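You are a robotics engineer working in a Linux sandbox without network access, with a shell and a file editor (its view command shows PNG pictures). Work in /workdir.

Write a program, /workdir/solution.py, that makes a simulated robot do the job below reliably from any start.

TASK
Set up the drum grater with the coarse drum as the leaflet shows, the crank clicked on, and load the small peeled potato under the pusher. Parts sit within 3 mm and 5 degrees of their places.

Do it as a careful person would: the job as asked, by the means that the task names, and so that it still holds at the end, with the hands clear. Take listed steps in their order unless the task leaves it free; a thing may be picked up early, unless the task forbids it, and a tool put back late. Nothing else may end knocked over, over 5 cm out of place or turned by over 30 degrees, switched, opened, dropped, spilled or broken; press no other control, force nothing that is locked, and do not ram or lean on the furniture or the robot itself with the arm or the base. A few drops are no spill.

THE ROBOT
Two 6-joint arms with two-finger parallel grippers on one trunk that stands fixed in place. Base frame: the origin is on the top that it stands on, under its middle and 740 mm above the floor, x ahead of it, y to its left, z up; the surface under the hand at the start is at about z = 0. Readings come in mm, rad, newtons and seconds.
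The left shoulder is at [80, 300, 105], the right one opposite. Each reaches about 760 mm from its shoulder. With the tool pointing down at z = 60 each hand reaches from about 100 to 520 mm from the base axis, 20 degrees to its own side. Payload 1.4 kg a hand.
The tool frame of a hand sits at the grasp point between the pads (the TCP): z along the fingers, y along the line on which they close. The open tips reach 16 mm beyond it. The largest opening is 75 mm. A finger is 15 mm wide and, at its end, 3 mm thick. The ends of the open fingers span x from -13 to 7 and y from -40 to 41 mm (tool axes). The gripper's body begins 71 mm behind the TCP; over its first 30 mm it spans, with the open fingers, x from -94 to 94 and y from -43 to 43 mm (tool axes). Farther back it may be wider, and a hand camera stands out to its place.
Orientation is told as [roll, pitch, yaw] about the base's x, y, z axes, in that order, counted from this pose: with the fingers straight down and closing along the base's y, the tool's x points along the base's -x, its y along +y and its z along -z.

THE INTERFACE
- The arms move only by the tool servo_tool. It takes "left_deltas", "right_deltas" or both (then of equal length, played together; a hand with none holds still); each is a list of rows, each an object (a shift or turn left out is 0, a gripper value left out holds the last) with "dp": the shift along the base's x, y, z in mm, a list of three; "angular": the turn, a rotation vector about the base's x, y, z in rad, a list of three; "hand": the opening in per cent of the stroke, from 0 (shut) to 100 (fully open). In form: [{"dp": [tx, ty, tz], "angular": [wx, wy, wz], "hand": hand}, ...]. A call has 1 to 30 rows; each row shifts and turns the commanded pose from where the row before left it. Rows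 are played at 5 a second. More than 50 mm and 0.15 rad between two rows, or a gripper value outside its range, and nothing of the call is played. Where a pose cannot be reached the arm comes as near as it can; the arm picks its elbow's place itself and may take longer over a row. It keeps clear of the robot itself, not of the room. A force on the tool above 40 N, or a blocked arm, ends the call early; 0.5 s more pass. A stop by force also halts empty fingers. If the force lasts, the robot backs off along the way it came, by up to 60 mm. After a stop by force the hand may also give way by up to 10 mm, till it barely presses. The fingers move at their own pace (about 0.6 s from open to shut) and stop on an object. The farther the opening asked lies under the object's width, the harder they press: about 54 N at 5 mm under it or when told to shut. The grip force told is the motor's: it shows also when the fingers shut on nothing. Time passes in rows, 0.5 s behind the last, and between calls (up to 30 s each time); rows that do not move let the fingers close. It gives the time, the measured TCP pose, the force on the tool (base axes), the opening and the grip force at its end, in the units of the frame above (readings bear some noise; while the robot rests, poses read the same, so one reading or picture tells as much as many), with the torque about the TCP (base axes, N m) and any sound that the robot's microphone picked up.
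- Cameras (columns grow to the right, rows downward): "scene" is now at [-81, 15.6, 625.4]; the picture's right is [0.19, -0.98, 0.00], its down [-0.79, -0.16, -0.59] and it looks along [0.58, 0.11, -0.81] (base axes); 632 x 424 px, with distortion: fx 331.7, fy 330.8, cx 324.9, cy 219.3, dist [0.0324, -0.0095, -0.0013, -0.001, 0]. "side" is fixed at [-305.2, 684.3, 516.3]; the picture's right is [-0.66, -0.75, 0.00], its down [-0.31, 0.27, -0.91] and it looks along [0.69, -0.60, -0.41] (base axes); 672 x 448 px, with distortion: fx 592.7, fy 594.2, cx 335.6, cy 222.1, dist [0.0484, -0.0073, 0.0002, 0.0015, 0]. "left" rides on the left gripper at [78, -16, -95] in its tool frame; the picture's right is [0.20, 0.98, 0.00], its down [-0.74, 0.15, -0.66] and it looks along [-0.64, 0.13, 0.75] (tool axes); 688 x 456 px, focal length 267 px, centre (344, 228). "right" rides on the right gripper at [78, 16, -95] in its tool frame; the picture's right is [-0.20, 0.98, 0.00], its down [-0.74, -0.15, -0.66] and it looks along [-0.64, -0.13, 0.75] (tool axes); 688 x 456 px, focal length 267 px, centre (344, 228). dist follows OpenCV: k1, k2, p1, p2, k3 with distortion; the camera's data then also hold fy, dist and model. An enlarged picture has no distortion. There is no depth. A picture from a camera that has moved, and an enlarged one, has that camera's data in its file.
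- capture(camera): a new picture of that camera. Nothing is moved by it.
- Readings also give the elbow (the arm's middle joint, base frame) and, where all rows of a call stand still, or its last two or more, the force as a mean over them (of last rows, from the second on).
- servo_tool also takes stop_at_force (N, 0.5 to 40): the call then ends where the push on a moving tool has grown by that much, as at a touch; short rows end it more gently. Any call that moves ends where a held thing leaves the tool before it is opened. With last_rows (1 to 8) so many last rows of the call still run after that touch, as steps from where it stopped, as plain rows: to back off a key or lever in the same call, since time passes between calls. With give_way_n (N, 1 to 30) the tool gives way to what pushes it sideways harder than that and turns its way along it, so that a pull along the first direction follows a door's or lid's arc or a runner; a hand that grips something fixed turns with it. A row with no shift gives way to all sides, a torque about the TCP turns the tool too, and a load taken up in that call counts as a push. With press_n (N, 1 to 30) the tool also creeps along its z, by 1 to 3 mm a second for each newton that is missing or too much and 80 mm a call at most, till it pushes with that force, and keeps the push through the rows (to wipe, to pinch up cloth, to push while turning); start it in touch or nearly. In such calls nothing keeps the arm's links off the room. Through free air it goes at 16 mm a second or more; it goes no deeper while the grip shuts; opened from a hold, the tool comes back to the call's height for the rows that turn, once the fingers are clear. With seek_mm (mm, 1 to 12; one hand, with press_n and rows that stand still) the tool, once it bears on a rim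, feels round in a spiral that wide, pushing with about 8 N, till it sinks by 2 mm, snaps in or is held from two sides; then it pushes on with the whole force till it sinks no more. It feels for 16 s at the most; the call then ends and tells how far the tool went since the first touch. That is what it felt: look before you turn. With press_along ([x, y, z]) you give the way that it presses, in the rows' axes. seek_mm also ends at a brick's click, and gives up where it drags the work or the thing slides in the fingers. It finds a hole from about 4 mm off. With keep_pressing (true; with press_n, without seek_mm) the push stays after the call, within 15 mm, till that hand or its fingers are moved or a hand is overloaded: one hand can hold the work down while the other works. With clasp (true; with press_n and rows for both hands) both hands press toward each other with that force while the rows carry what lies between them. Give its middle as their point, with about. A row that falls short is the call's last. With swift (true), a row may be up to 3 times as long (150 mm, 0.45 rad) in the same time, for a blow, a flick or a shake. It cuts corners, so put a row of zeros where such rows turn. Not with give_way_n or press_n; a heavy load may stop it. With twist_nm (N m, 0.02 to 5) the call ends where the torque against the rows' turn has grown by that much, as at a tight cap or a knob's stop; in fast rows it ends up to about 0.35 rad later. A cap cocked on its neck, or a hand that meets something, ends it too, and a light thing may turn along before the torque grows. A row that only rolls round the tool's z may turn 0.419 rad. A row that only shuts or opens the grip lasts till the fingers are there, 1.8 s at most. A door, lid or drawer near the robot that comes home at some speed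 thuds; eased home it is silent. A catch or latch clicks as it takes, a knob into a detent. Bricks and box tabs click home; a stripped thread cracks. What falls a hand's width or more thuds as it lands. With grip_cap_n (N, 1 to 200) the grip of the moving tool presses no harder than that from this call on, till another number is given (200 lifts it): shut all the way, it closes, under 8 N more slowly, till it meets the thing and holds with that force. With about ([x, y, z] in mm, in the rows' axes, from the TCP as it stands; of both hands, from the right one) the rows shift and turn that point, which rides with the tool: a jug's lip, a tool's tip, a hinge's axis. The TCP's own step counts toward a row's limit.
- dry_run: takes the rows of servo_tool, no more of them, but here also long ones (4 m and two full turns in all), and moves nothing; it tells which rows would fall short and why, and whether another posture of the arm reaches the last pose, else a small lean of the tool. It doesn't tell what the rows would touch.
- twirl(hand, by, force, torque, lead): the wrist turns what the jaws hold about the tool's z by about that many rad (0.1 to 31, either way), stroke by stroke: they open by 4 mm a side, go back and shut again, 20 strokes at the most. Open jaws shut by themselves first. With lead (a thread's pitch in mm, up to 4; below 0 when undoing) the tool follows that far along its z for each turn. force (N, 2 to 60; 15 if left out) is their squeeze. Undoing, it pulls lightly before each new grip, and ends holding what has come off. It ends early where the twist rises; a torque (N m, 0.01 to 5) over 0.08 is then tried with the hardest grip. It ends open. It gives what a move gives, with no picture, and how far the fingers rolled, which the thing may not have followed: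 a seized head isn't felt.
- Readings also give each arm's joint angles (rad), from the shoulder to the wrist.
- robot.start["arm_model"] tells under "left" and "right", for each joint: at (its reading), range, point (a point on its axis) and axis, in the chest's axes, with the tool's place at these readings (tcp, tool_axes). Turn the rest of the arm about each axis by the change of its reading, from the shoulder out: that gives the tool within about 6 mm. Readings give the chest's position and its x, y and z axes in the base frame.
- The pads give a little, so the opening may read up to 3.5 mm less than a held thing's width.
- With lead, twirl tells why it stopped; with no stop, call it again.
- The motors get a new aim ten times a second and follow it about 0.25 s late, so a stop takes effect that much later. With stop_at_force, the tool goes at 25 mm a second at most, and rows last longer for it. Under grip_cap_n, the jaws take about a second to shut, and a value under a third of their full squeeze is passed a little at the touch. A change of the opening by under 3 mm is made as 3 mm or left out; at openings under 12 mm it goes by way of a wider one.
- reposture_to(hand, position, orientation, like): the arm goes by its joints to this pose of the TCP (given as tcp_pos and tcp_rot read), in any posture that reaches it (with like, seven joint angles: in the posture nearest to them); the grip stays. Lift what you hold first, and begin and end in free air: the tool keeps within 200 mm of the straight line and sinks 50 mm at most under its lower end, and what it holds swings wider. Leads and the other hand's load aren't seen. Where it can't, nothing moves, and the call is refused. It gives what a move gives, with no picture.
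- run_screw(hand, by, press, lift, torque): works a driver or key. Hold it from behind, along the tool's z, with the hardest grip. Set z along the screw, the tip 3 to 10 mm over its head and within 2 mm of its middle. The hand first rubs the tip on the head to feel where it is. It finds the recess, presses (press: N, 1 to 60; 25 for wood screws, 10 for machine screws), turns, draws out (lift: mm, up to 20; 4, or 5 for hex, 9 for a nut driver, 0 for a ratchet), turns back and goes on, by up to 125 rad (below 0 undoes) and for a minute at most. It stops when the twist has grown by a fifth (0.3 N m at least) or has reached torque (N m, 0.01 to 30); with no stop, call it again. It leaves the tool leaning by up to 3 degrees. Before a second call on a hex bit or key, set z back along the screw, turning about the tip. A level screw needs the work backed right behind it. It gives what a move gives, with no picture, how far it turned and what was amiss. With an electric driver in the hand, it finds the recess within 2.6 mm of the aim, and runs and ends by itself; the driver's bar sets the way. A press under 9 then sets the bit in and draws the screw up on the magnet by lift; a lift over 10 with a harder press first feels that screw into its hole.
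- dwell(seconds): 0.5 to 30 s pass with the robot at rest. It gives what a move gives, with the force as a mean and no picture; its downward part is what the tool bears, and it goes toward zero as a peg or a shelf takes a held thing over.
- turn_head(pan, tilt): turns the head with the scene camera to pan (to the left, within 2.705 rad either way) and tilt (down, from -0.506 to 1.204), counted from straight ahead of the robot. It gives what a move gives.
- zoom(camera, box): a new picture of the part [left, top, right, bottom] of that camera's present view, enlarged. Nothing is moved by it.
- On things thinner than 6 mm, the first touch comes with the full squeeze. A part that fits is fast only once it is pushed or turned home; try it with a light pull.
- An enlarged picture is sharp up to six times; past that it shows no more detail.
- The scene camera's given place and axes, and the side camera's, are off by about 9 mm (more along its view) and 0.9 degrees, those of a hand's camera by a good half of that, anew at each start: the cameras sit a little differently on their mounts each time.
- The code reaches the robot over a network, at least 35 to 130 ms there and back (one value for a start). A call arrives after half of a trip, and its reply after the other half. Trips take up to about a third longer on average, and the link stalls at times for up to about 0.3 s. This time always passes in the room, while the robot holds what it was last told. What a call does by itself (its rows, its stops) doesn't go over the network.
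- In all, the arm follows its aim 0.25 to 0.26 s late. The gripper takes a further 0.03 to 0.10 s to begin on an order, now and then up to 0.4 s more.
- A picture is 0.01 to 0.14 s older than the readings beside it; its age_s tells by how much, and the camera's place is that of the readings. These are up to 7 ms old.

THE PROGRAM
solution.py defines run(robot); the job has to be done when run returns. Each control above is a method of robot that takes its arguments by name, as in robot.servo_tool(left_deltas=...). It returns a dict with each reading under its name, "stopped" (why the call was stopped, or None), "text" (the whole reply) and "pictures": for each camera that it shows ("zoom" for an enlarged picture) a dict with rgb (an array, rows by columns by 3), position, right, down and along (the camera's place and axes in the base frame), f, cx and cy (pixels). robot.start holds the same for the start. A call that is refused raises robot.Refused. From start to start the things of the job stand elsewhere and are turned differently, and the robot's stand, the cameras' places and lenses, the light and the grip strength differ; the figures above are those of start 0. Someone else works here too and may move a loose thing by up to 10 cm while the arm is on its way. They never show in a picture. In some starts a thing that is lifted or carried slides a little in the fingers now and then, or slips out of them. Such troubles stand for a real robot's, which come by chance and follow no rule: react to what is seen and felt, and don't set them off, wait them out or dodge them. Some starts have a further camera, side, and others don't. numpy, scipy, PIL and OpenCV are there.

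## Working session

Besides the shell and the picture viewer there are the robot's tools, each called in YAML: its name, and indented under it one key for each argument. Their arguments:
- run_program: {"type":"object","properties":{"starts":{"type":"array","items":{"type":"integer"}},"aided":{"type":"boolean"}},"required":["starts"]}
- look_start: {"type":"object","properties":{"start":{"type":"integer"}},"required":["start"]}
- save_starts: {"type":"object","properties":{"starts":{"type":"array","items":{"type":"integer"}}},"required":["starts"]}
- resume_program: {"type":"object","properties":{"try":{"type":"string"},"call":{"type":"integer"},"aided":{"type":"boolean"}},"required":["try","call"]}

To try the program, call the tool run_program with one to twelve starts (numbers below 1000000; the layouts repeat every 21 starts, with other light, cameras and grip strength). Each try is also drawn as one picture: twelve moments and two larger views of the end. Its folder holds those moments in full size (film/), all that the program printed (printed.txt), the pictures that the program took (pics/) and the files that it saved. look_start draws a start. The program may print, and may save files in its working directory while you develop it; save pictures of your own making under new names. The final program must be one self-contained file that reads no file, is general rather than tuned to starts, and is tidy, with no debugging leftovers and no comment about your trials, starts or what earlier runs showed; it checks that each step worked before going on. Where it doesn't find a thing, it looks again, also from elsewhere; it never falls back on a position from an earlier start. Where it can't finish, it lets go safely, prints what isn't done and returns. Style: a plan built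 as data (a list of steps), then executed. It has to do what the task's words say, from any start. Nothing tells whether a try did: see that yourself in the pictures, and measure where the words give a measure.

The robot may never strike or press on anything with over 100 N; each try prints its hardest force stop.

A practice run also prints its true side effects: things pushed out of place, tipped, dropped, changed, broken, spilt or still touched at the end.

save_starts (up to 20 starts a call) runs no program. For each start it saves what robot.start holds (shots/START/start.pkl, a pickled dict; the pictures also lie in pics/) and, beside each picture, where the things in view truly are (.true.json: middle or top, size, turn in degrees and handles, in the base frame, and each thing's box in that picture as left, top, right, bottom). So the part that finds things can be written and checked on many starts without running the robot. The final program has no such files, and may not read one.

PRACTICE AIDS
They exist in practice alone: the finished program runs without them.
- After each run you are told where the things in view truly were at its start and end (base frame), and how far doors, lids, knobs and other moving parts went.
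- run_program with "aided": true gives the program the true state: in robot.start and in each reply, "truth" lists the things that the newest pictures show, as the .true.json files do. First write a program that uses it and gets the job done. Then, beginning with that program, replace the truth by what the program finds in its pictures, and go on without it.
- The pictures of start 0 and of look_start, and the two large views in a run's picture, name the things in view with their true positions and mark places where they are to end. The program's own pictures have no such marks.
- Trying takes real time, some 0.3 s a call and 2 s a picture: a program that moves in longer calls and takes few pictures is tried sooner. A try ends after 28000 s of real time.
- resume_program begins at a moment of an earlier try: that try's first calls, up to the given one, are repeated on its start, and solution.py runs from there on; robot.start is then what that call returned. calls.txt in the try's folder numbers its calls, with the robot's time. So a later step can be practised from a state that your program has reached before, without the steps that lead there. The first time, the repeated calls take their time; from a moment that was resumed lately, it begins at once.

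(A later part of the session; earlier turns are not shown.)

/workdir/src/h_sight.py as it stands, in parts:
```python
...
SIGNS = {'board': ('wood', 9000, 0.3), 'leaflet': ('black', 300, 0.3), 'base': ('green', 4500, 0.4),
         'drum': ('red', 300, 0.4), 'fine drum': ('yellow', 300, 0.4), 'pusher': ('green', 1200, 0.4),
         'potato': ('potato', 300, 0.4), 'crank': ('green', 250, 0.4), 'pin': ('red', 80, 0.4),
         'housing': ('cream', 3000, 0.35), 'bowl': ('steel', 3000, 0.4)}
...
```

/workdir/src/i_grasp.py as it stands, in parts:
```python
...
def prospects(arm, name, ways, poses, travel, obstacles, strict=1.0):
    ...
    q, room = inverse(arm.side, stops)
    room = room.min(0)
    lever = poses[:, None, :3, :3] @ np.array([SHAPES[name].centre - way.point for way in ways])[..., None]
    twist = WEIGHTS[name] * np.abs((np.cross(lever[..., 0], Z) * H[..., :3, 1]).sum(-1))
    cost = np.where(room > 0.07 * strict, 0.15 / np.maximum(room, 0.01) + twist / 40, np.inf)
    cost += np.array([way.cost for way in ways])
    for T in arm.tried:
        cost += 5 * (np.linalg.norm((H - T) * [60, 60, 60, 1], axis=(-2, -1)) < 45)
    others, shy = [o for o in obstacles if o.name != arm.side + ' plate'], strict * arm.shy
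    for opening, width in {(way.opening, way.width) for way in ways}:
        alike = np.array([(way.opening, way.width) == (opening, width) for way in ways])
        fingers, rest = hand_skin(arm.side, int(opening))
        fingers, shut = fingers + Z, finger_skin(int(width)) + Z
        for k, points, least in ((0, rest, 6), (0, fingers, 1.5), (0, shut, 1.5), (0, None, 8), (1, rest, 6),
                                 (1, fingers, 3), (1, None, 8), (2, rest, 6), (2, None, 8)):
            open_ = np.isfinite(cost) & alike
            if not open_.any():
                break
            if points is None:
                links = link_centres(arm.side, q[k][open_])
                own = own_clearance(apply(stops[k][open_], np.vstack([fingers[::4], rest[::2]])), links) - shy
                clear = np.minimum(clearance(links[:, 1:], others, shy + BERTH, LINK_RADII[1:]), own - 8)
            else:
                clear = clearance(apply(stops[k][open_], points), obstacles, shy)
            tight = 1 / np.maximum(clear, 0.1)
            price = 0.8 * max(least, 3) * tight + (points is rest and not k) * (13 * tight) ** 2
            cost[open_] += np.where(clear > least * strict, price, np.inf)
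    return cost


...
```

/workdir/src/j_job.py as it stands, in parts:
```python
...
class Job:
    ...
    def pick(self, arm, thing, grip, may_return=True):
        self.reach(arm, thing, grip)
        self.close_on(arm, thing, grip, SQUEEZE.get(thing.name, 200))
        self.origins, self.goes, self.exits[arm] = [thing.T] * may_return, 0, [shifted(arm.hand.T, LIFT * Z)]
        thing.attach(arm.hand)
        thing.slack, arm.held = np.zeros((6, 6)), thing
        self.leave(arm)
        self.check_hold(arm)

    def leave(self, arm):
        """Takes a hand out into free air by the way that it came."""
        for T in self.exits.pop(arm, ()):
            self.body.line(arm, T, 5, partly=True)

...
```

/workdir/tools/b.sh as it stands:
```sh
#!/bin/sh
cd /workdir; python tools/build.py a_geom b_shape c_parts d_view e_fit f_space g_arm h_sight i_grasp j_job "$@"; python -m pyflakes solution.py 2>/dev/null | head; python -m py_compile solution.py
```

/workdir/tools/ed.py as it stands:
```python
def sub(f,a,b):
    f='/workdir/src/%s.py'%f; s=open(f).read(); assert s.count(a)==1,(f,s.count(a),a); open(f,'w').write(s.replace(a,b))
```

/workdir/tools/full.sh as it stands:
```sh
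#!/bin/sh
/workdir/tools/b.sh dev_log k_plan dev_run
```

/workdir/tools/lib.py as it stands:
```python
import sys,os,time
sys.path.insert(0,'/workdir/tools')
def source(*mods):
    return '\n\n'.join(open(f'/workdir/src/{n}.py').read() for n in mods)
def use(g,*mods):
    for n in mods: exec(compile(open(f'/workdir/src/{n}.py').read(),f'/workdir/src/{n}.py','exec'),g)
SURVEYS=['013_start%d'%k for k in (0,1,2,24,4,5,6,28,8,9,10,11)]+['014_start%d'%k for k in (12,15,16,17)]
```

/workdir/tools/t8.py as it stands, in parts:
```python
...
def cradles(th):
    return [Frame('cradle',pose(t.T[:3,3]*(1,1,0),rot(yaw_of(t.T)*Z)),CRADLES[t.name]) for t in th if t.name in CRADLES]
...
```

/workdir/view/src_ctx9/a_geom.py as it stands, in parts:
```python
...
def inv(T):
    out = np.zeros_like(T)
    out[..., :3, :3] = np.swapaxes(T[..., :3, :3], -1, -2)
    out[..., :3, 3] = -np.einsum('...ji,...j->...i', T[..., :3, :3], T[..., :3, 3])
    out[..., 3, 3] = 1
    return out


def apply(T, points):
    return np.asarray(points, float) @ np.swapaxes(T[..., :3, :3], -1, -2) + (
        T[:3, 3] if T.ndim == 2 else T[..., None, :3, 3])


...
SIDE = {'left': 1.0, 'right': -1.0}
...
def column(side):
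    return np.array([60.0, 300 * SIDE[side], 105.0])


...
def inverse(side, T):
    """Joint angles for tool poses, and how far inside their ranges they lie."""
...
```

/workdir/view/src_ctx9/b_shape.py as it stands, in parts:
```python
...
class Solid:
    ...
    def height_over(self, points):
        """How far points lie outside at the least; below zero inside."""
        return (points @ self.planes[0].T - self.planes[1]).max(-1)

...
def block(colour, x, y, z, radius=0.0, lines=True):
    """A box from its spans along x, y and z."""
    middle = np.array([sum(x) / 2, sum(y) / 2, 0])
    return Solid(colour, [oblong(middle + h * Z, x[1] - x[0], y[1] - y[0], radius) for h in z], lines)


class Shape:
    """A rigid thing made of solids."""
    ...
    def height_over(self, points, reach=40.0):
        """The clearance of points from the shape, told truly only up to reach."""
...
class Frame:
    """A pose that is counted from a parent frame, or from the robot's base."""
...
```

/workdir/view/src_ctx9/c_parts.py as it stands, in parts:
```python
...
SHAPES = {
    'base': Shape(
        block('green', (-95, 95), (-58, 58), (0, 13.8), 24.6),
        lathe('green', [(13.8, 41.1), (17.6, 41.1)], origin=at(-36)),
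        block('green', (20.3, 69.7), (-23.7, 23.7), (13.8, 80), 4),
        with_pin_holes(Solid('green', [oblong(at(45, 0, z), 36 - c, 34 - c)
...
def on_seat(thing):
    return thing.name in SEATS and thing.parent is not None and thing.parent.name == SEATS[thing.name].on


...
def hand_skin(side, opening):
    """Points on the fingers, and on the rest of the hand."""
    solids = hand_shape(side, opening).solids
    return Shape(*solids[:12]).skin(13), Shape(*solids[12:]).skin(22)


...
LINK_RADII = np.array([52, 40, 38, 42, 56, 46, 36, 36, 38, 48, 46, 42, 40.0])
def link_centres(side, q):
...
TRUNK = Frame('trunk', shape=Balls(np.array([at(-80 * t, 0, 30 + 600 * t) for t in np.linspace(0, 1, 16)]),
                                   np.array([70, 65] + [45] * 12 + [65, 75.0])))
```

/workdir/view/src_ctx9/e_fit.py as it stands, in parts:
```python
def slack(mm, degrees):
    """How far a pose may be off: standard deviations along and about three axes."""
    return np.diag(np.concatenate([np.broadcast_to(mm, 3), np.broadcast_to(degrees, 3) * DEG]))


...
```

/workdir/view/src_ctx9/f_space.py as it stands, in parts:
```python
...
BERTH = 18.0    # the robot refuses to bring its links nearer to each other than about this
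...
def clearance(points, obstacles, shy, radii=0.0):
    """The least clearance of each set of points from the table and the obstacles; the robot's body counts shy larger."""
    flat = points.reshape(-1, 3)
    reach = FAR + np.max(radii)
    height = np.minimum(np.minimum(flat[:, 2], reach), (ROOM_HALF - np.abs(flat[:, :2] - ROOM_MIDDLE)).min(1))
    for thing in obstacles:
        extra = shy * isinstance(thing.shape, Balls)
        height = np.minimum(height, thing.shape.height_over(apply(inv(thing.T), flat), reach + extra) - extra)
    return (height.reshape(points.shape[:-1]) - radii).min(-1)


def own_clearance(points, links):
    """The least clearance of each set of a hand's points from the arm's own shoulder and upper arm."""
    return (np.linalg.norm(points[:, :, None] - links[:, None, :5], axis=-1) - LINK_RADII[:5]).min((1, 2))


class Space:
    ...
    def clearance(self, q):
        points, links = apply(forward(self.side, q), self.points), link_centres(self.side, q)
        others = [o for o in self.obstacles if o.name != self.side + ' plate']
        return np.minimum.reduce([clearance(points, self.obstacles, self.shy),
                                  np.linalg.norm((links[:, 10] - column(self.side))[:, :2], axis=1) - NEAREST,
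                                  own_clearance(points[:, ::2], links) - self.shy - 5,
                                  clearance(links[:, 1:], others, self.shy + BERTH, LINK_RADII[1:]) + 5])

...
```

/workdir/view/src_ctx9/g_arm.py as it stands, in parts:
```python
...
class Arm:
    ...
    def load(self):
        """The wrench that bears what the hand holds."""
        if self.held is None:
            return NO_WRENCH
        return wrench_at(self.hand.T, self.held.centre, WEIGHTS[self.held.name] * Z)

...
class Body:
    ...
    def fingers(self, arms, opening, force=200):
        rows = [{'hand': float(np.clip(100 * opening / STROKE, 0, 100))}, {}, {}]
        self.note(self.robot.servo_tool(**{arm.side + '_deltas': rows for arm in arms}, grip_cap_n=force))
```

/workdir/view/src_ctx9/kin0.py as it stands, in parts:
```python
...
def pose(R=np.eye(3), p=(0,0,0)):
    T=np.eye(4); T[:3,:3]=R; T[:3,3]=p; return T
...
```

```bash
cd /workdir/tools; cat > t33.py <<'E'
from t8 import *
B,OK=pickle.load(open('/workdir/view/body.pkl','rb')); side='right'
f,r=hand_skin(side,75); pts=np.vstack([f,r]); plate=Frame('p',pose(column(side)*[1,1,0]),SHAPES['plate'])
def feats(H,solid):
    L=link_centres(side,inverse(side,H)[0]); P=apply(H,pts)
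    own=own_clearance(P,L); pl=solid.height_over(apply(inv(plate.T),P.reshape(-1,3))).reshape(len(H),-1).min(1)
    return own,pl
print(len(B),len(OK))
res=[]
for hx,hy,h in itertools.product((25,35,45,55),(60,80,100,110,120),(5,15,25,40,60)):
    s=block('black',(-hx,hx),(-hy,hy),(-20,h))
    own,pl=feats(B,s); o2,p2=feats(OK[::3],s)
    m=np.minimum(own+2,pl); m2=np.minimum(o2+2,p2)
    res.append((np.abs(m).mean(),hx,hy,h,np.percentile(m,[5,25,50,75,90,97]).round(),(m2<-3).mean().round(3)))
for r_ in sorted(res,key=lambda r:r[0])[:8]: print(r_)
own,pl=feats(B,plate.shape.solids[0]); print(np.percentile(np.minimum(own+2,pl),[5,25,50,75,90,97]).round())
E
OMP_NUM_THREADS=1 python t33.py
```

```text
312 106
(np.float64(4.437352794404337), 45, 100, 60, array([-11.,  -5.,  -2.,   1.,   4.,   8.]), np.float64(0.139))
(np.float64(4.547378052555244), 35, 110, 60, array([-11.,  -5.,  -2.,   1.,   6.,   9.]), np.float64(0.139))
(np.float64(4.657147089784712), 35, 100, 60, array([-11.,  -5.,  -1.,   2.,   7.,  10.]), np.float64(0.111))
(np.float64(4.744884912644115), 45, 110, 60, array([-11.,  -6.,  -3.,   0.,   2.,   7.]), np.float64(0.167))
(np.float64(4.82117191136151), 45, 110, 40, array([-11.,  -5.,  -2.,   1.,   6.,  10.]), np.float64(0.111))
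(np.float64(4.938516720374762), 35, 120, 60, array([-11.,  -6.,  -3.,   1.,   5.,   9.]), np.float64(0.139))
(np.float64(4.97390182899333), 45, 100, 40, array([-11.,  -5.,  -1.,   2.,   8.,  11.]), np.float64(0.111))
(np.float64(5.004461969850176), 35, 110, 40, array([-11.,  -5.,  -1.,   2.,   8.,  11.]), np.float64(0.111))
[-11.  -5.  -1.   7.  18.  26.]
```

```bash
cd /workdir/tools; sed -i 's/itertools.product((25,35,45,55),(60,80,100,110,120),(5,15,25,40,60))/itertools.product((30,36,42,48),(94,100,106),(50,60,70,90))/' t33.py; OMP_NUM_THREADS=1 python t33.py; ls ../view/things_*; grep -n "plates" ../src/[a-k]_*.py
```

```text
312 106
(np.float64(4.35921703163433), 42, 100, 60, array([-11.,  -5.,  -1.,   1.,   5.,   9.]), np.float64(0.111))
(np.float64(4.454302430334584), 42, 106, 60, array([-11.,  -6.,  -2.,   0.,   3.,   8.]), np.float64(0.139))
(np.float64(4.456217994243569), 36, 100, 70, array([-11.,  -5.,  -1.,   1.,   6.,   9.]), np.float64(0.111))
(np.float64(4.475895711406644), 42, 100, 70, array([-11.,  -5.,  -2.,   1.,   4.,   9.]), np.float64(0.139))
(np.float64(4.490006440890305), 36, 106, 60, array([-11.,  -5.,  -2.,   1.,   5.,   9.]), np.float64(0.111))
(np.float64(4.50215039809008), 36, 106, 70, array([-11.,  -5.,  -2.,   1.,   5.,   9.]), np.float64(0.111))
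(np.float64(4.548690393197176), 42, 106, 50, array([-11.,  -5.,  -2.,   1.,   6.,   9.]), np.float64(0.111))
(np.float64(4.5681525427101315), 42, 94, 70, array([-11.,  -5.,  -2.,   1.,   6.,   9.]), np.float64(0.139))
[-11.  -5.  -1.   7.  18.  26.]
../view/things_0.pkl
../view/things_1.pkl
../view/things_10.pkl
../view/things_11.pkl
../view/things_12.pkl
../view/things_15.pkl
../view/things_16.pkl
../view/things_17.pkl
../view/things_2.pkl
../view/things_24.pkl
../view/things_28.pkl
../view/things_4.pkl
../view/things_5.pkl
../view/things_6.pkl
../view/things_8.pkl
../view/things_9.pkl
../src/h_sight.py:103:        self.plates = [Frame(side + ' plate', pose(column(side) * [1, 1, 0]), SHAPES['plate']) for side in SIDE]
../src/h_sight.py:117:        return [*self.things, *self.plates, *(f for arm in self.arms for f in (arm.hand, arm.links))]
../src/h_sight.py:249:        """Finds where the head's camera truly sits, from the arms' plates and the flat things."""
../src/h_sight.py:252:                   **{p: level_slack(0.5, 0.2) for p in self.plates}}, self.scenery())
../src/h_sight.py:253:        for thing in flat + self.plates:
../src/j_job.py:28:        things = [*self.sight.things, *self.sight.plates, *self.sight.cradles.values(), TRUNK, other.hand, other.links]
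../src/j_job.py:289:        others = [t for t in self.sight.things + self.sight.plates + [TRUNK] if t is not thing and t.name != 'board']
../src/j_job.py:430:        others = [t for t in self.sight.things + self.sight.plates + [TRUNK] if base not in t.lineage()]
```

```bash
cd /workdir/tools; cp -r ../src ../view/src_ctx10; export OMP_NUM_THREADS=1
(python t8.py 0,1,2,24,4,5,6,28 270 > /tmp/a1.txt &  python t8.py 8,9,10,11,12,15,16,17 270 > /tmp/a2.txt; wait); cat /tmp/a1.txt /tmp/a2.txt
python - <<'E'
from ed import sub
sub('c_parts',"""                                   np.array([70, 65] + [45] * 12 + [65, 75.0])))""","""                                   np.array([70, 65] + [45] * 12 + [65, 75.0])))
# The room round each arm's foot that the robot keeps its hands out of.
FEET = [Frame(side + ' foot', pose(column(side) * [1, 1, 0]), Shape(block('black', (-42, 42), (-100, 100), (0, 60))))
        for side in SIDE]""")
sub('f_space',"extra = shy * isinstance(thing.shape, Balls)","extra = shy * (isinstance(thing.shape, Balls) or thing in FEET)")
sub('f_space',"self.side + ' plate'","self.side + ' foot'")
sub('f_space',"own_clearance(points[:, ::2], links) - self.shy - 5","own_clearance(points, links) - self.shy")
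sub('f_space',"""    return (np.linalg.norm(points[:, :, None] - links[:, None, :5], axis=-1) - LINK_RADII[:5]).min((1, 2))""",
"""    squares = (points ** 2).sum(-1)[:, None] - 2 * links[:, :5] @ points.transpose(0, 2, 1)
    return (np.sqrt(np.maximum(squares.min(2) + (links[:, :5] ** 2).sum(-1), 0)) - LINK_RADII[:5] - 2).min(1)""")
sub('i_grasp',"arm.side + ' plate'","arm.side + ' foot'")
sub('i_grasp',"""                own = own_clearance(apply(stops[k][open_], np.vstack([fingers[::4], rest[::2]])), links) - shy
                clear = np.minimum(clearance(links[:, 1:], others, shy + BERTH, LINK_RADII[1:]), own - 8)""",
"""                own = own_clearance(apply(stops[k][open_], np.vstack([fingers, rest])), links) - shy
                clear = np.minimum(clearance(links[:, 1:], others, shy + BERTH, LINK_RADII[1:]), own)""")
sub('j_job',"*self.sight.things, *self.sight.plates, *self.sight.cradles.values(), TRUNK,","*self.sight.things, *self.sight.cradles.values(), *FEET, TRUNK,")
sub('j_job',"self.sight.things + self.sight.plates + [TRUNK] if t is not thing","(*self.sight.things, *FEET, TRUNK) if t is not thing")
sub('j_job',"self.sight.things + self.sight.plates + [TRUNK] if base not in","(*self.sight.things, *FEET, TRUNK) if base not in")
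sub('j_job',"""        thing.slack, arm.held = np.zeros((6, 6)), thing
        self.leave(arm)""","""        thing.slack, arm.held = slack(2, 8) * (not may_return), thing
        self.leave(arm)""")
E
sed -i "s/fixed=\[TRUNK\]+.*/fixed=[TRUNK]+FEET/" t8.py
(python t8.py 0,1,2,24,4,5,6,28 270 > /tmp/b1.txt &  python t8.py 8,9,10,11,12,15,16,17 270 > /tmp/b2.txt; wait); echo; cat /tmp/b1.txt /tmp/b2.txt
```

```text
0 270.0 32 bow l1.4/1.4 hou r1.3/4.3 pin l4.1/6.5 dru l3.8/3.3 cra r4.7 >r3.6/5.6 pot r4.2/2.6 pus r1.9/4.6
1 270.0 -126 bow l1.3/1.4 hou l1.9/4.2 pin r3.0 pass12.4/4.9 dru l2.9/3.1 cra r4.6/4.9 pot r2.8/3.6 pus r1.9/5.2
2 270.0 22 bow l1.4/1.4 hou l1.4/4.3 pin l3.1 pass12.8/5.7 dru l4.8/4.5 cra r3.9/4.5 pot l7.4/4.5 pus r1.8/4.7
24 270.0 -125 bow l1.4/1.3 hou r1.2/4.9 pin r2.9 pass12.4/4.9 dru l2.9/3.2 cra r3.7/4.8 pot r2.2/3.1 pus r2.0/5.2
4 270.0 27 bow l1.4/1.4 hou l1.8 pass15.5/6.5 pin l4.2/6.5 dru l3.7/3.3 cra r4.0/4.6 pot l2.4/2.7 pus r1.9/4.7
5 270.0 -129 bow l1.4/1.4 hou r1.4 pass9.3/2.4 pin r2.9 pass12.4/4.9 dru l3.0/3.1 cra r3.5/4.9 pot r2.3/3.1
6 270.0 -136 bow l1.3/1.3 hou r3.4 pass13.6/4.8 pin r2.9 pass12.3/4.9 dru l2.9/3.1 cra r3.7/4.9 pot r2.9/3.2 pus r2.0/5.4
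28 270.0 -139 bow l1.3/1.3 hou r1.9 pass14.5/5.3 pin r3.0 pass12.1/4.9 dru l3.0/3.1 cra r4.9/4.9 pot r2.2/3.2 pus r2.6/5.4
peak MB 184 cpu 122
8 270.0 -136 bow l1.4/1.4 hou r2.0 pass10.4/2.4 pin r3.0 pass12.4/4.9 dru l2.9/3.1 cra r3.5/4.9 pot r3.1/3.2 pus r1.7/5.4
9 270.0 26 bow l1.4/1.4 hou l1.4/4.3 pin l3.9/6.5 dru l3.9/3.3 cra r3.4/4.5 pot l2.3/2.7 pus r1.8/4.7
10 270.0 27 bow l1.4/1.4 hou l1.4/4.3 pin l3.7/6.4 dru l3.9/3.3 cra r4.0/4.6 pot r3.0/3.2 pus r1.8/4.7
11 270.0 27 bow l1.3/1.4 hou r1.3/4.3 pin l3.8/6.5 dru l3.9/3.3 cra r4.8/4.6 pot r3.5/3.2 pus r1.9/4.7
12 270.0 -133 bow l1.4/1.3 hou r2.5 pass9.9/2.4 pin r3.0 pass12.4/4.9 dru l2.9/3.1 cra r4.4/5.6 pot r2.3/3.1 pus r3.2/5.4
15 270.0 -127 bow l1.4/1.3 hou r2.6 pass9.9/2.4 pin r2.9 pass12.4/4.9 dru l3.0/3.1 cra r3.5/4.9 pot r2.5/3.1 pus r1.7/5.2
16 270.0 -129 bow l1.4/1.3 hou l1.3/4.3 pin r3.1 pass12.4/4.9 dru l3.0/3.1 cra r3.5/4.9 pot r2.3/3.1 pus r2.4 >l1.9/4.9
17 270.0 22 bow l1.4/1.4 hou l1.3/4.4 pin l3.9/6.5 dru l3.8/3.3 cra r3.8/4.5 pot l2.3/2.7 pus r1.7/4.7
peak MB 158 cpu 111

0 270.0 32 bow l1.4/1.4 hou r1.3/4.3 pin l4.6/6.5 dru l3.8/3.3 cra r4.7 >r3.6/5.6 pot r4.7/2.6 pus r1.9/4.6
1 270.0 -126 bow l1.3/1.4 hou l1.9/4.2 pin r3.1 pass12.4/4.9 dru l2.9/3.1 cra r4.6/4.9 pot r2.8/3.6 pus r1.9/5.2
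2 270.0 22 bow l1.4/1.4 hou l1.4/4.3 pin l3.3 pass12.8/5.7 dru l5.0/4.5 cra r3.9/4.5 pot l5.3/3.2 pus r1.8/4.7
24 270.0 -125 bow l1.4/1.3 hou r1.2/4.9 pin r3.0 pass12.4/4.9 dru l2.9/3.2 cra r3.7/4.8 pot r2.2/3.1 pus r2.0/5.2
4 270.0 27 bow l1.4/1.4 hou l1.8 pass15.5/6.5 pin l4.7/6.5 dru l3.7/3.3 cra r4.0/4.6 pot l2.4/2.7 pus r1.9/4.7
5 270.0 -129 bow l1.4/1.4 hou r1.4 pass9.3/2.4 pin r2.9 pass12.4/4.9 dru l3.0/3.1 cra r3.5/4.9 pot r2.3/3.1
6 270.0 -136 bow l1.3/1.3 hou r3.4 pass13.6/4.8 pin r3.0 pass12.3/4.9 dru l2.9/3.1 cra r3.7/4.9 pot r3.3/2.9 pus r2.0/5.4
28 270.0 -139 bow l1.3/1.3 hou r1.9 pass14.5/5.3 pin r3.0 pass12.1/4.9 dru l3.0/3.1 cra r4.9/4.9 pot r2.2/3.2 pus r2.6/5.4
peak MB 184 cpu 118
8 270.0 -136 bow l1.4/1.4 hou r2.0 pass10.4/2.4 pin r3.0 pass12.4/4.9 dru l2.9/3.1 cra r3.5/4.9 pot r2.9/3.6 pus r1.7/5.4
9 270.0 26 bow l1.4/1.4 hou l1.4/4.3 pin l4.3/6.5 dru l3.9/3.3 cra r3.4/4.5 pot l2.3/2.7 pus r1.8/4.7
10 270.0 27 bow l1.4/1.4 hou l1.4/4.3 pin l4.2/6.4 dru l3.9/3.3 cra r4.0/4.6 pot r3.0/3.2 pus r1.8/4.7
11 270.0 27 bow l1.3/1.4 hou r1.3/4.3 pin l4.1/6.5 dru l3.9/3.3 cra r4.8/4.6 pot r3.5/3.2 pus r1.9/4.7
12 270.0 -133 bow l1.4/1.3 hou r2.5 pass9.9/2.4 pin r3.0 pass12.4/4.9 dru l2.9/3.1 cra r4.4/5.6 pot r2.3/3.1 pus r3.2/5.4
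15 270.0 -127 bow l1.4/1.3 hou r2.6 pass9.9/2.4 pin r2.9 pass12.4/4.9 dru l3.0/3.1 cra r3.5/4.9 pot r2.5/3.1 pus r1.7/5.2
16 270.0 -129 bow l1.4/1.3 hou l1.3/4.3 pin r3.1 pass12.4/4.9 dru l3.0/3.1 cra r3.5/4.9 pot r2.3/3.1 pus r2.4 >l1.9/4.9
17 270.0 22 bow l1.4/1.4 hou l1.3/4.4 pin l4.3/6.5 dru l3.8/3.3 cra r3.8/4.5 pot l2.3/2.7 pus r1.7/4.7
peak MB 157 cpu 105
```

View /workdir/start0/pics/000_scene.png

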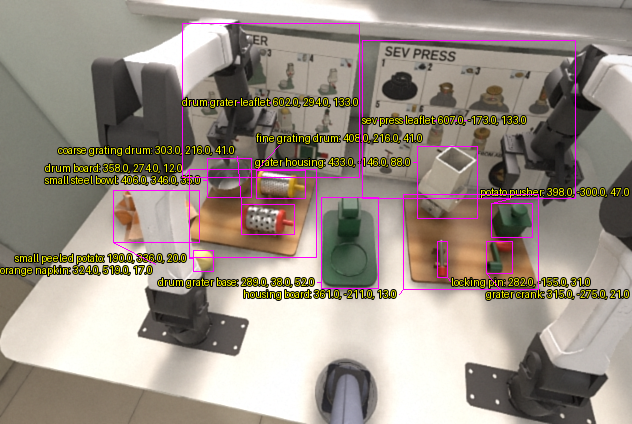

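```bash
cd /workdir; grep -h -o 'pot[0-9][0-9]' runs/03[01]*/log.txt runs/029*/log.txt | sort | uniq -c | head -60 | tr '\n' ' '
```

```text
      2 pot23       1 pot24       2 pot25       1 pot26       1 pot28       2 pot30       2 pot31       1 pot32       3 pot33       2 pot34       3 pot35       5 pot36       4 pot37       1 pot38       8 pot39      10 pot40       3 pot41       6 pot42       2 pot43       4 pot44       7 pot45       4 pot46       3 pot47       3 pot48       2 pot49       3 pot50       3 pot51       6 pot52      13 pot53      10 pot54       5 pot55       7 pot56       6 pot57      10 pot58      16 pot59      13 pot60      16 pot61       7 pot62      10 pot63      16 pot64      19 pot65       2 pot66       6 pot67       5 pot68      11 pot69       5 pot70       1 pot71       2 pot72       6 pot73       3 pot74       4 pot76       9 pot77      10 pot78       8 pot79      10 pot80      10 pot81       3 pot82       1 pot83       5 pot84       2 pot86 
```

```bash
cd /workdir/tools; python - <<'E'
from ed import sub
sub('h_sight',"max(SIGNS[thing.name][2], 0 if on_seat(thing) else 0.78 * thing.support))","SIGNS[thing.name][2] if on_seat(thing) else max(0.3, 0.78 * thing.support))")
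E
./full.sh
```

```text
(no output)
```

run_program:
  starts: [41,55,56,58,59]

```text
start 41: the program ran to its end; ended at 1773 s after 1285 calls; force stops 0; side effects: none; picture: runs/033_start41/film.png
truly, at the start (base frame, mm): drum grater base middle [322.0, -148.0, 52.0], turned -175.0 degrees; small steel bowl middle [353.0, 189.0, 34.0], turned -91.0 degrees; grater housing middle [390.0, -316.0, 88.0], turned -88.0 degrees; locking pin middle [248.0, -325.0, 31.0], turned -86.0 degrees; coarse grating drum middle [247.0, 62.0, 41.0], turned 45.0 degrees; small peeled potato middle [169.0, 160.0, 21.0], turned -109.0 degrees; potato pusher middle [380.0, -484.0, 47.0], turned -61.0 degrees; grater crank middle [266.0, -448.0, 21.0], turned 0.0 degrees; orange napkin middle [274.0, 369.0, 17.0], its own corners [[375.0, 436.0, 1.0], [328.0, 362.0, 1.0], [208.0, 280.0, 1.0], [163.0, 383.0, 1.0]], 28% lying open; drum grater leaflet middle [540.0, 173.0, 133.0], turned -90.0 degrees; drum board middle [303.0, 118.0, 12.0], turned -91.0 degrees; fine grating drum middle [352.0, 59.0, 41.0], turned 45.0 degrees; housing board middle [319.0, -389.0, 13.0], turned -90.0 degrees
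truly, at the end (base frame, mm): drum grater base middle [310.0, -143.0, 52.0], turned -90.0 degrees; small steel bowl middle [311.0, -107.0, 38.0], turned -114.0 degrees; grater housing middle [310.0, -187.0, 158.0], turned -91.0 degrees; locking pin middle [305.0, -188.0, 91.0], turned -92.0 degrees; coarse grating drum middle [310.0, -191.0, 141.0], turned -2.0 degrees; small peeled potato middle [169.0, 160.0, 21.0], turned -109.0 degrees; potato pusher middle [380.0, -484.0, 47.0], turned -61.0 degrees; grater crank middle [408.0, -441.0, 31.0], turned 102.0 degrees; orange napkin middle [274.0, 369.0, 17.0], its own corners [[375.0, 436.0, 1.0], [328.0, 362.0, 1.0], [208.0, 280.0, 1.0], [163.0, 383.0, 1.0]], 28% lying open; housing board middle [319.0, -389.0, 13.0], turned -90.0 degrees
Trouble: the base is not where it was.
Trouble: the base is not where it was.
Trouble: a move ended early: stopped in row 21 (left hand): the held thing left the tool; the commanded pose is now the measured one.
Trouble: a move ended early: stopped in row 11 (right hand): the held thing left the tool; the commanded pose is now the measured one.
Trouble: the crank is not where it was.
Trouble: a move ended early: stopped in row 10 (right hand): the held thing left the tool; the commanded pose is now the measured one.
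Trouble: no hand gets at the crank.
Trouble: the crank is not where it was.
Trouble: the crank is not to be seen.
Trouble: the crank is not to be seen.
Trouble: the crank is not to be seen.
Trouble: the crank is not to be seen.
Not done: push the crank on the shaft.
Not done: click the crank home.
Not done: hang the crank straight down.
Not done: load the potato.
Not done: set the pusher in the hopper.
Not done: ease the pusher down on the potato.

start 55: the program ran to its end; ended at 1627 s after 1188 calls; force stops 0; side effects: none; picture: runs/033_start55/film.png
truly, at the start (base frame, mm): drum grater base middle [374.0, 30.0, 52.0], turned -19.0 degrees; small steel bowl middle [406.0, 346.0, 35.0], turned -90.0 degrees; grater housing middle [401.0, -176.0, 88.0], turned -37.0 degrees; locking pin middle [282.0, -166.0, 31.0], turned -88.0 degrees; coarse grating drum middle [303.0, 216.0, 41.0], turned 90.0 degrees; small peeled potato middle [222.0, 329.0, 21.0], turned -122.0 degrees; potato pusher middle [448.0, -340.0, 47.0], turned -57.0 degrees; grater crank middle [296.0, -290.0, 21.0], turned -2.0 degrees; fine grating drum middle [408.0, 216.0, 41.0], turned 90.0 degrees; drum board middle [358.0, 274.0, 12.0], turned -90.0 degrees; housing board middle [351.0, -233.0, 13.0], turned -92.0 degrees; drum grater leaflet middle [616.0, 283.0, 133.0], turned -93.0 degrees; sev press leaflet middle [607.0, -173.0, 133.0], turned -90.0 degrees; orange napkin middle [324.0, 519.0, 17.0], its own corners [[425.0, 587.0, 1.0], [378.0, 512.0, 1.0], [258.0, 430.0, 1.0], [213.0, 533.0, 1.0]], 28% lying open
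truly, at the end (base frame, mm): drum grater base middle [328.0, 35.0, 52.0], turned -91.0 degrees; small steel bowl middle [329.0, 71.0, 38.0], turned -64.0 degrees; grater housing middle [328.0, -10.0, 158.0], turned -91.0 degrees; locking pin middle [323.0, -10.0, 91.0], turned -91.0 degrees; coarse grating drum middle [328.0, -13.0, 141.0], turned -179.0 degrees; small peeled potato middle [328.0, -8.0, 188.0], turned 126.0 degrees; potato pusher middle [495.0, -220.0, 37.0], turned 88.0 degrees; grater crank middle [327.0, -79.0, 116.0], turned -89.0 degrees; orange napkin middle [324.0, 519.0, 17.0], its own corners [[425.0, 587.0, 1.0], [378.0, 512.0, 1.0], [258.0, 430.0, 1.0], [213.0, 533.0, 1.0]], 28% lying open
Trouble: a move ended early: stopped in row 18 (right hand): the held thing left the tool; the commanded pose is now the measured one.
Trouble: a move ended early: stopped in row 11 (right hand): the held thing left the tool; the commanded pose is now the measured one.
Trouble: the pusher is not where it was.
Trouble: the fingers did not close on the pusher.
Trouble: the pusher is turned otherwise than it seemed.
Trouble: the fingers did not close on the pusher.
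Trouble: the fingers did not close on the pusher.
Trouble: the fingers did not close on the pusher.
Trouble: the fingers did not close on the pusher.
Not done: set the pusher in the hopper.
Not done: ease the pusher down on the potato.

start 56: the program ran to its end; ended at 1604 s after 1168 calls; force stops 0; side effects: none; picture: runs/033_start56/film.png
truly, at the start (base frame, mm): drum grater base middle [357.0, 35.0, 52.0], turned 25.0 degrees; small steel bowl middle [406.0, 346.0, 35.0], turned -90.0 degrees; grater housing middle [442.0, -171.0, 88.0], turned -174.0 degrees; locking pin middle [292.0, -139.0, 31.0], turned -89.0 degrees; coarse grating drum middle [303.0, 216.0, 41.0], turned 90.0 degrees; small peeled potato middle [312.0, 331.0, 31.0], turned 126.0 degrees; potato pusher middle [398.0, -316.0, 47.0], turned 83.0 degrees; grater crank middle [304.0, -263.0, 21.0], turned -3.0 degrees; fine grating drum middle [408.0, 216.0, 41.0], turned 90.0 degrees; drum board middle [358.0, 274.0, 12.0], turned -90.0 degrees; housing board middle [360.0, -207.0, 13.0], turned -93.0 degrees; drum grater leaflet middle [605.0, 280.0, 133.0], turned -90.0 degrees; sev press leaflet middle [607.0, -173.0, 133.0], turned -90.0 degrees; orange napkin middle [324.0, 519.0, 17.0], its own corners [[425.0, 587.0, 1.0], [378.0, 512.0, 1.0], [258.0, 430.0, 1.0], [213.0, 533.0, 1.0]], 28% lying open
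truly, at the end (base frame, mm): drum grater base middle [335.0, 39.0, 52.0], turned -90.0 degrees; small steel bowl middle [336.0, 75.0, 38.0], turned -109.0 degrees; grater housing middle [334.0, -5.0, 158.0], turned -89.0 degrees; locking pin middle [329.0, -6.0, 91.0], turned -89.0 degrees; coarse grating drum middle [334.0, -9.0, 141.0], turned -178.0 degrees; small peeled potato middle [335.0, -8.0, 189.0], turned 3.0 degrees; potato pusher middle [335.0, -6.0, 246.0], turned 92.0 degrees; grater crank middle [336.0, -75.0, 115.0], turned -151.0 degrees; orange napkin middle [324.0, 519.0, 17.0], its own corners [[425.0, 587.0, 1.0], [378.0, 512.0, 1.0], [258.0, 430.0, 1.0], [213.0, 533.0, 1.0]], 28% lying open
Trouble: the potato is not where it was.
Trouble: the potato is not where it was.

start 58: the program ran to its end; ended at 1170 s after 893 calls; force stops 0; side effects: none; picture: runs/033_start58/film.png
truly, at the start (base frame, mm): drum grater base middle [268.0, -128.0, 52.0], turned -90.0 degrees; small steel bowl middle [337.0, 193.0, 35.0], turned -90.0 degrees; grater housing middle [388.0, -185.0, 78.0], turned -63.0 degrees; locking pin middle [237.0, -315.0, 31.0], turned -87.0 degrees; coarse grating drum middle [234.0, 64.0, 41.0], turned 90.0 degrees; small peeled potato middle [221.0, 182.0, 31.0], turned 32.0 degrees; potato pusher middle [405.0, -282.0, 47.0], turned 6.0 degrees; grater crank middle [254.0, -438.0, 21.0], turned 0.0 degrees; sev press leaflet middle [557.0, -323.0, 133.0], turned -90.0 degrees; housing board middle [308.0, -380.0, 13.0], turned -90.0 degrees; orange napkin middle [274.0, 369.0, 17.0], its own corners [[375.0, 437.0, 1.0], [328.0, 362.0, 1.0], [208.0, 282.0, 1.0], [163.0, 383.0,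 1.0]], 28% lying open; drum grater leaflet middle [544.0, 161.0, 133.0], turned -91.0 degrees; drum board middle [289.0, 122.0, 12.0], turned -90.0 degrees; fine grating drum middle [339.0, 64.0, 41.0], turned 90.0 degrees
truly, at the end (base frame, mm): drum grater base middle [268.0, -128.0, 52.0], turned -90.0 degrees; small steel bowl middle [269.0, -91.0, 38.0], turned -114.0 degrees; grater housing middle [268.0, -172.0, 158.0], turned -92.0 degrees; locking pin middle [263.0, -173.0, 91.0], turned -91.0 degrees; coarse grating drum middle [268.0, -176.0, 141.0], turned 179.0 degrees; potato pusher middle [270.0, -174.0, 246.0], turned -92.0 degrees; grater crank middle [265.0, -241.0, 115.0], turned -172.0 degrees; orange napkin middle [274.0, 369.0, 17.0], its own corners [[375.0, 437.0, 1.0], [328.0, 362.0, 1.0], [208.0, 281.0, 1.0], [163.0, 383.0, 1.0]], 28% lying open; housing board middle [308.0, -380.0, 13.0], turned -90.0 degrees
Trouble: a move ended early: stopped in row 17 (left hand): the held thing left the tool; the commanded pose is now the measured one.
Trouble: the potato is not where it was.

start 59: the program ran to its end; ended at 1375 s after 1039 calls; force stops 0; side effects: none; picture: runs/033_start59/film.png
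truly, at the start (base frame, mm): drum grater base middle [244.0, 33.0, 52.0], turned -100.0 degrees; small steel bowl middle [406.0, 346.0, 35.0], turned -90.0 degrees; grater housing middle [437.0, -154.0, 88.0], turned -89.0 degrees; locking pin middle [294.0, -166.0, 31.0], turned -85.0 degrees; coarse grating drum middle [303.0, 216.0, 41.0], turned 90.0 degrees; small peeled potato middle [260.0, 344.0, 31.0], turned 137.0 degrees; potato pusher middle [439.0, -383.0, 42.0], turned -162.0 degrees; grater crank middle [314.0, -288.0, 21.0], turned 1.0 degrees; fine grating drum middle [408.0, 216.0, 41.0], turned 90.0 degrees; drum board middle [358.0, 274.0, 12.0], turned -90.0 degrees; housing board middle [367.0, -229.0, 13.0], turned -89.0 degrees; drum grater leaflet middle [604.0, 329.0, 133.0], turned -87.0 degrees; sev press leaflet middle [607.0, -173.0, 133.0], turned -90.0 degrees; orange napkin middle [324.0, 519.0, 17.0], its own corners [[425.0, 587.0, 1.0], [378.0, 512.0, 1.0], [258.0, 430.0, 1.0], [213.0, 533.0, 1.0]], 28% lying open
truly, at the end (base frame, mm): drum grater base middle [244.0, 33.0, 52.0], turned -100.0 degrees; small steel bowl middle [251.0, 68.0, 38.0], turned -130.0 degrees; grater housing middle [237.0, -11.0, 158.0], turned -100.0 degrees; locking pin middle [231.0, -11.0, 91.0], turned 81.0 degrees; coarse grating drum middle [236.0, -15.0, 141.0], turned 170.0 degrees; small peeled potato middle [236.0, -15.0, 189.0], turned 25.0 degrees; potato pusher middle [236.0, -12.0, 246.0], turned -100.0 degrees; grater crank middle [226.0, -80.0, 115.0], turned -16.0 degrees; orange napkin middle [324.0, 519.0, 17.0], its own corners [[425.0, 587.0, 1.0], [378.0, 512.0, 1.0], [258.0, 430.0, 1.0], [213.0, 533.0, 1.0]], 28%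 lying open
Trouble: the pin lies askew in the fingers.
Trouble: a move ended early: stopped in row 9 (right hand): the held thing left the tool; the commanded pose is now the measured one.
```

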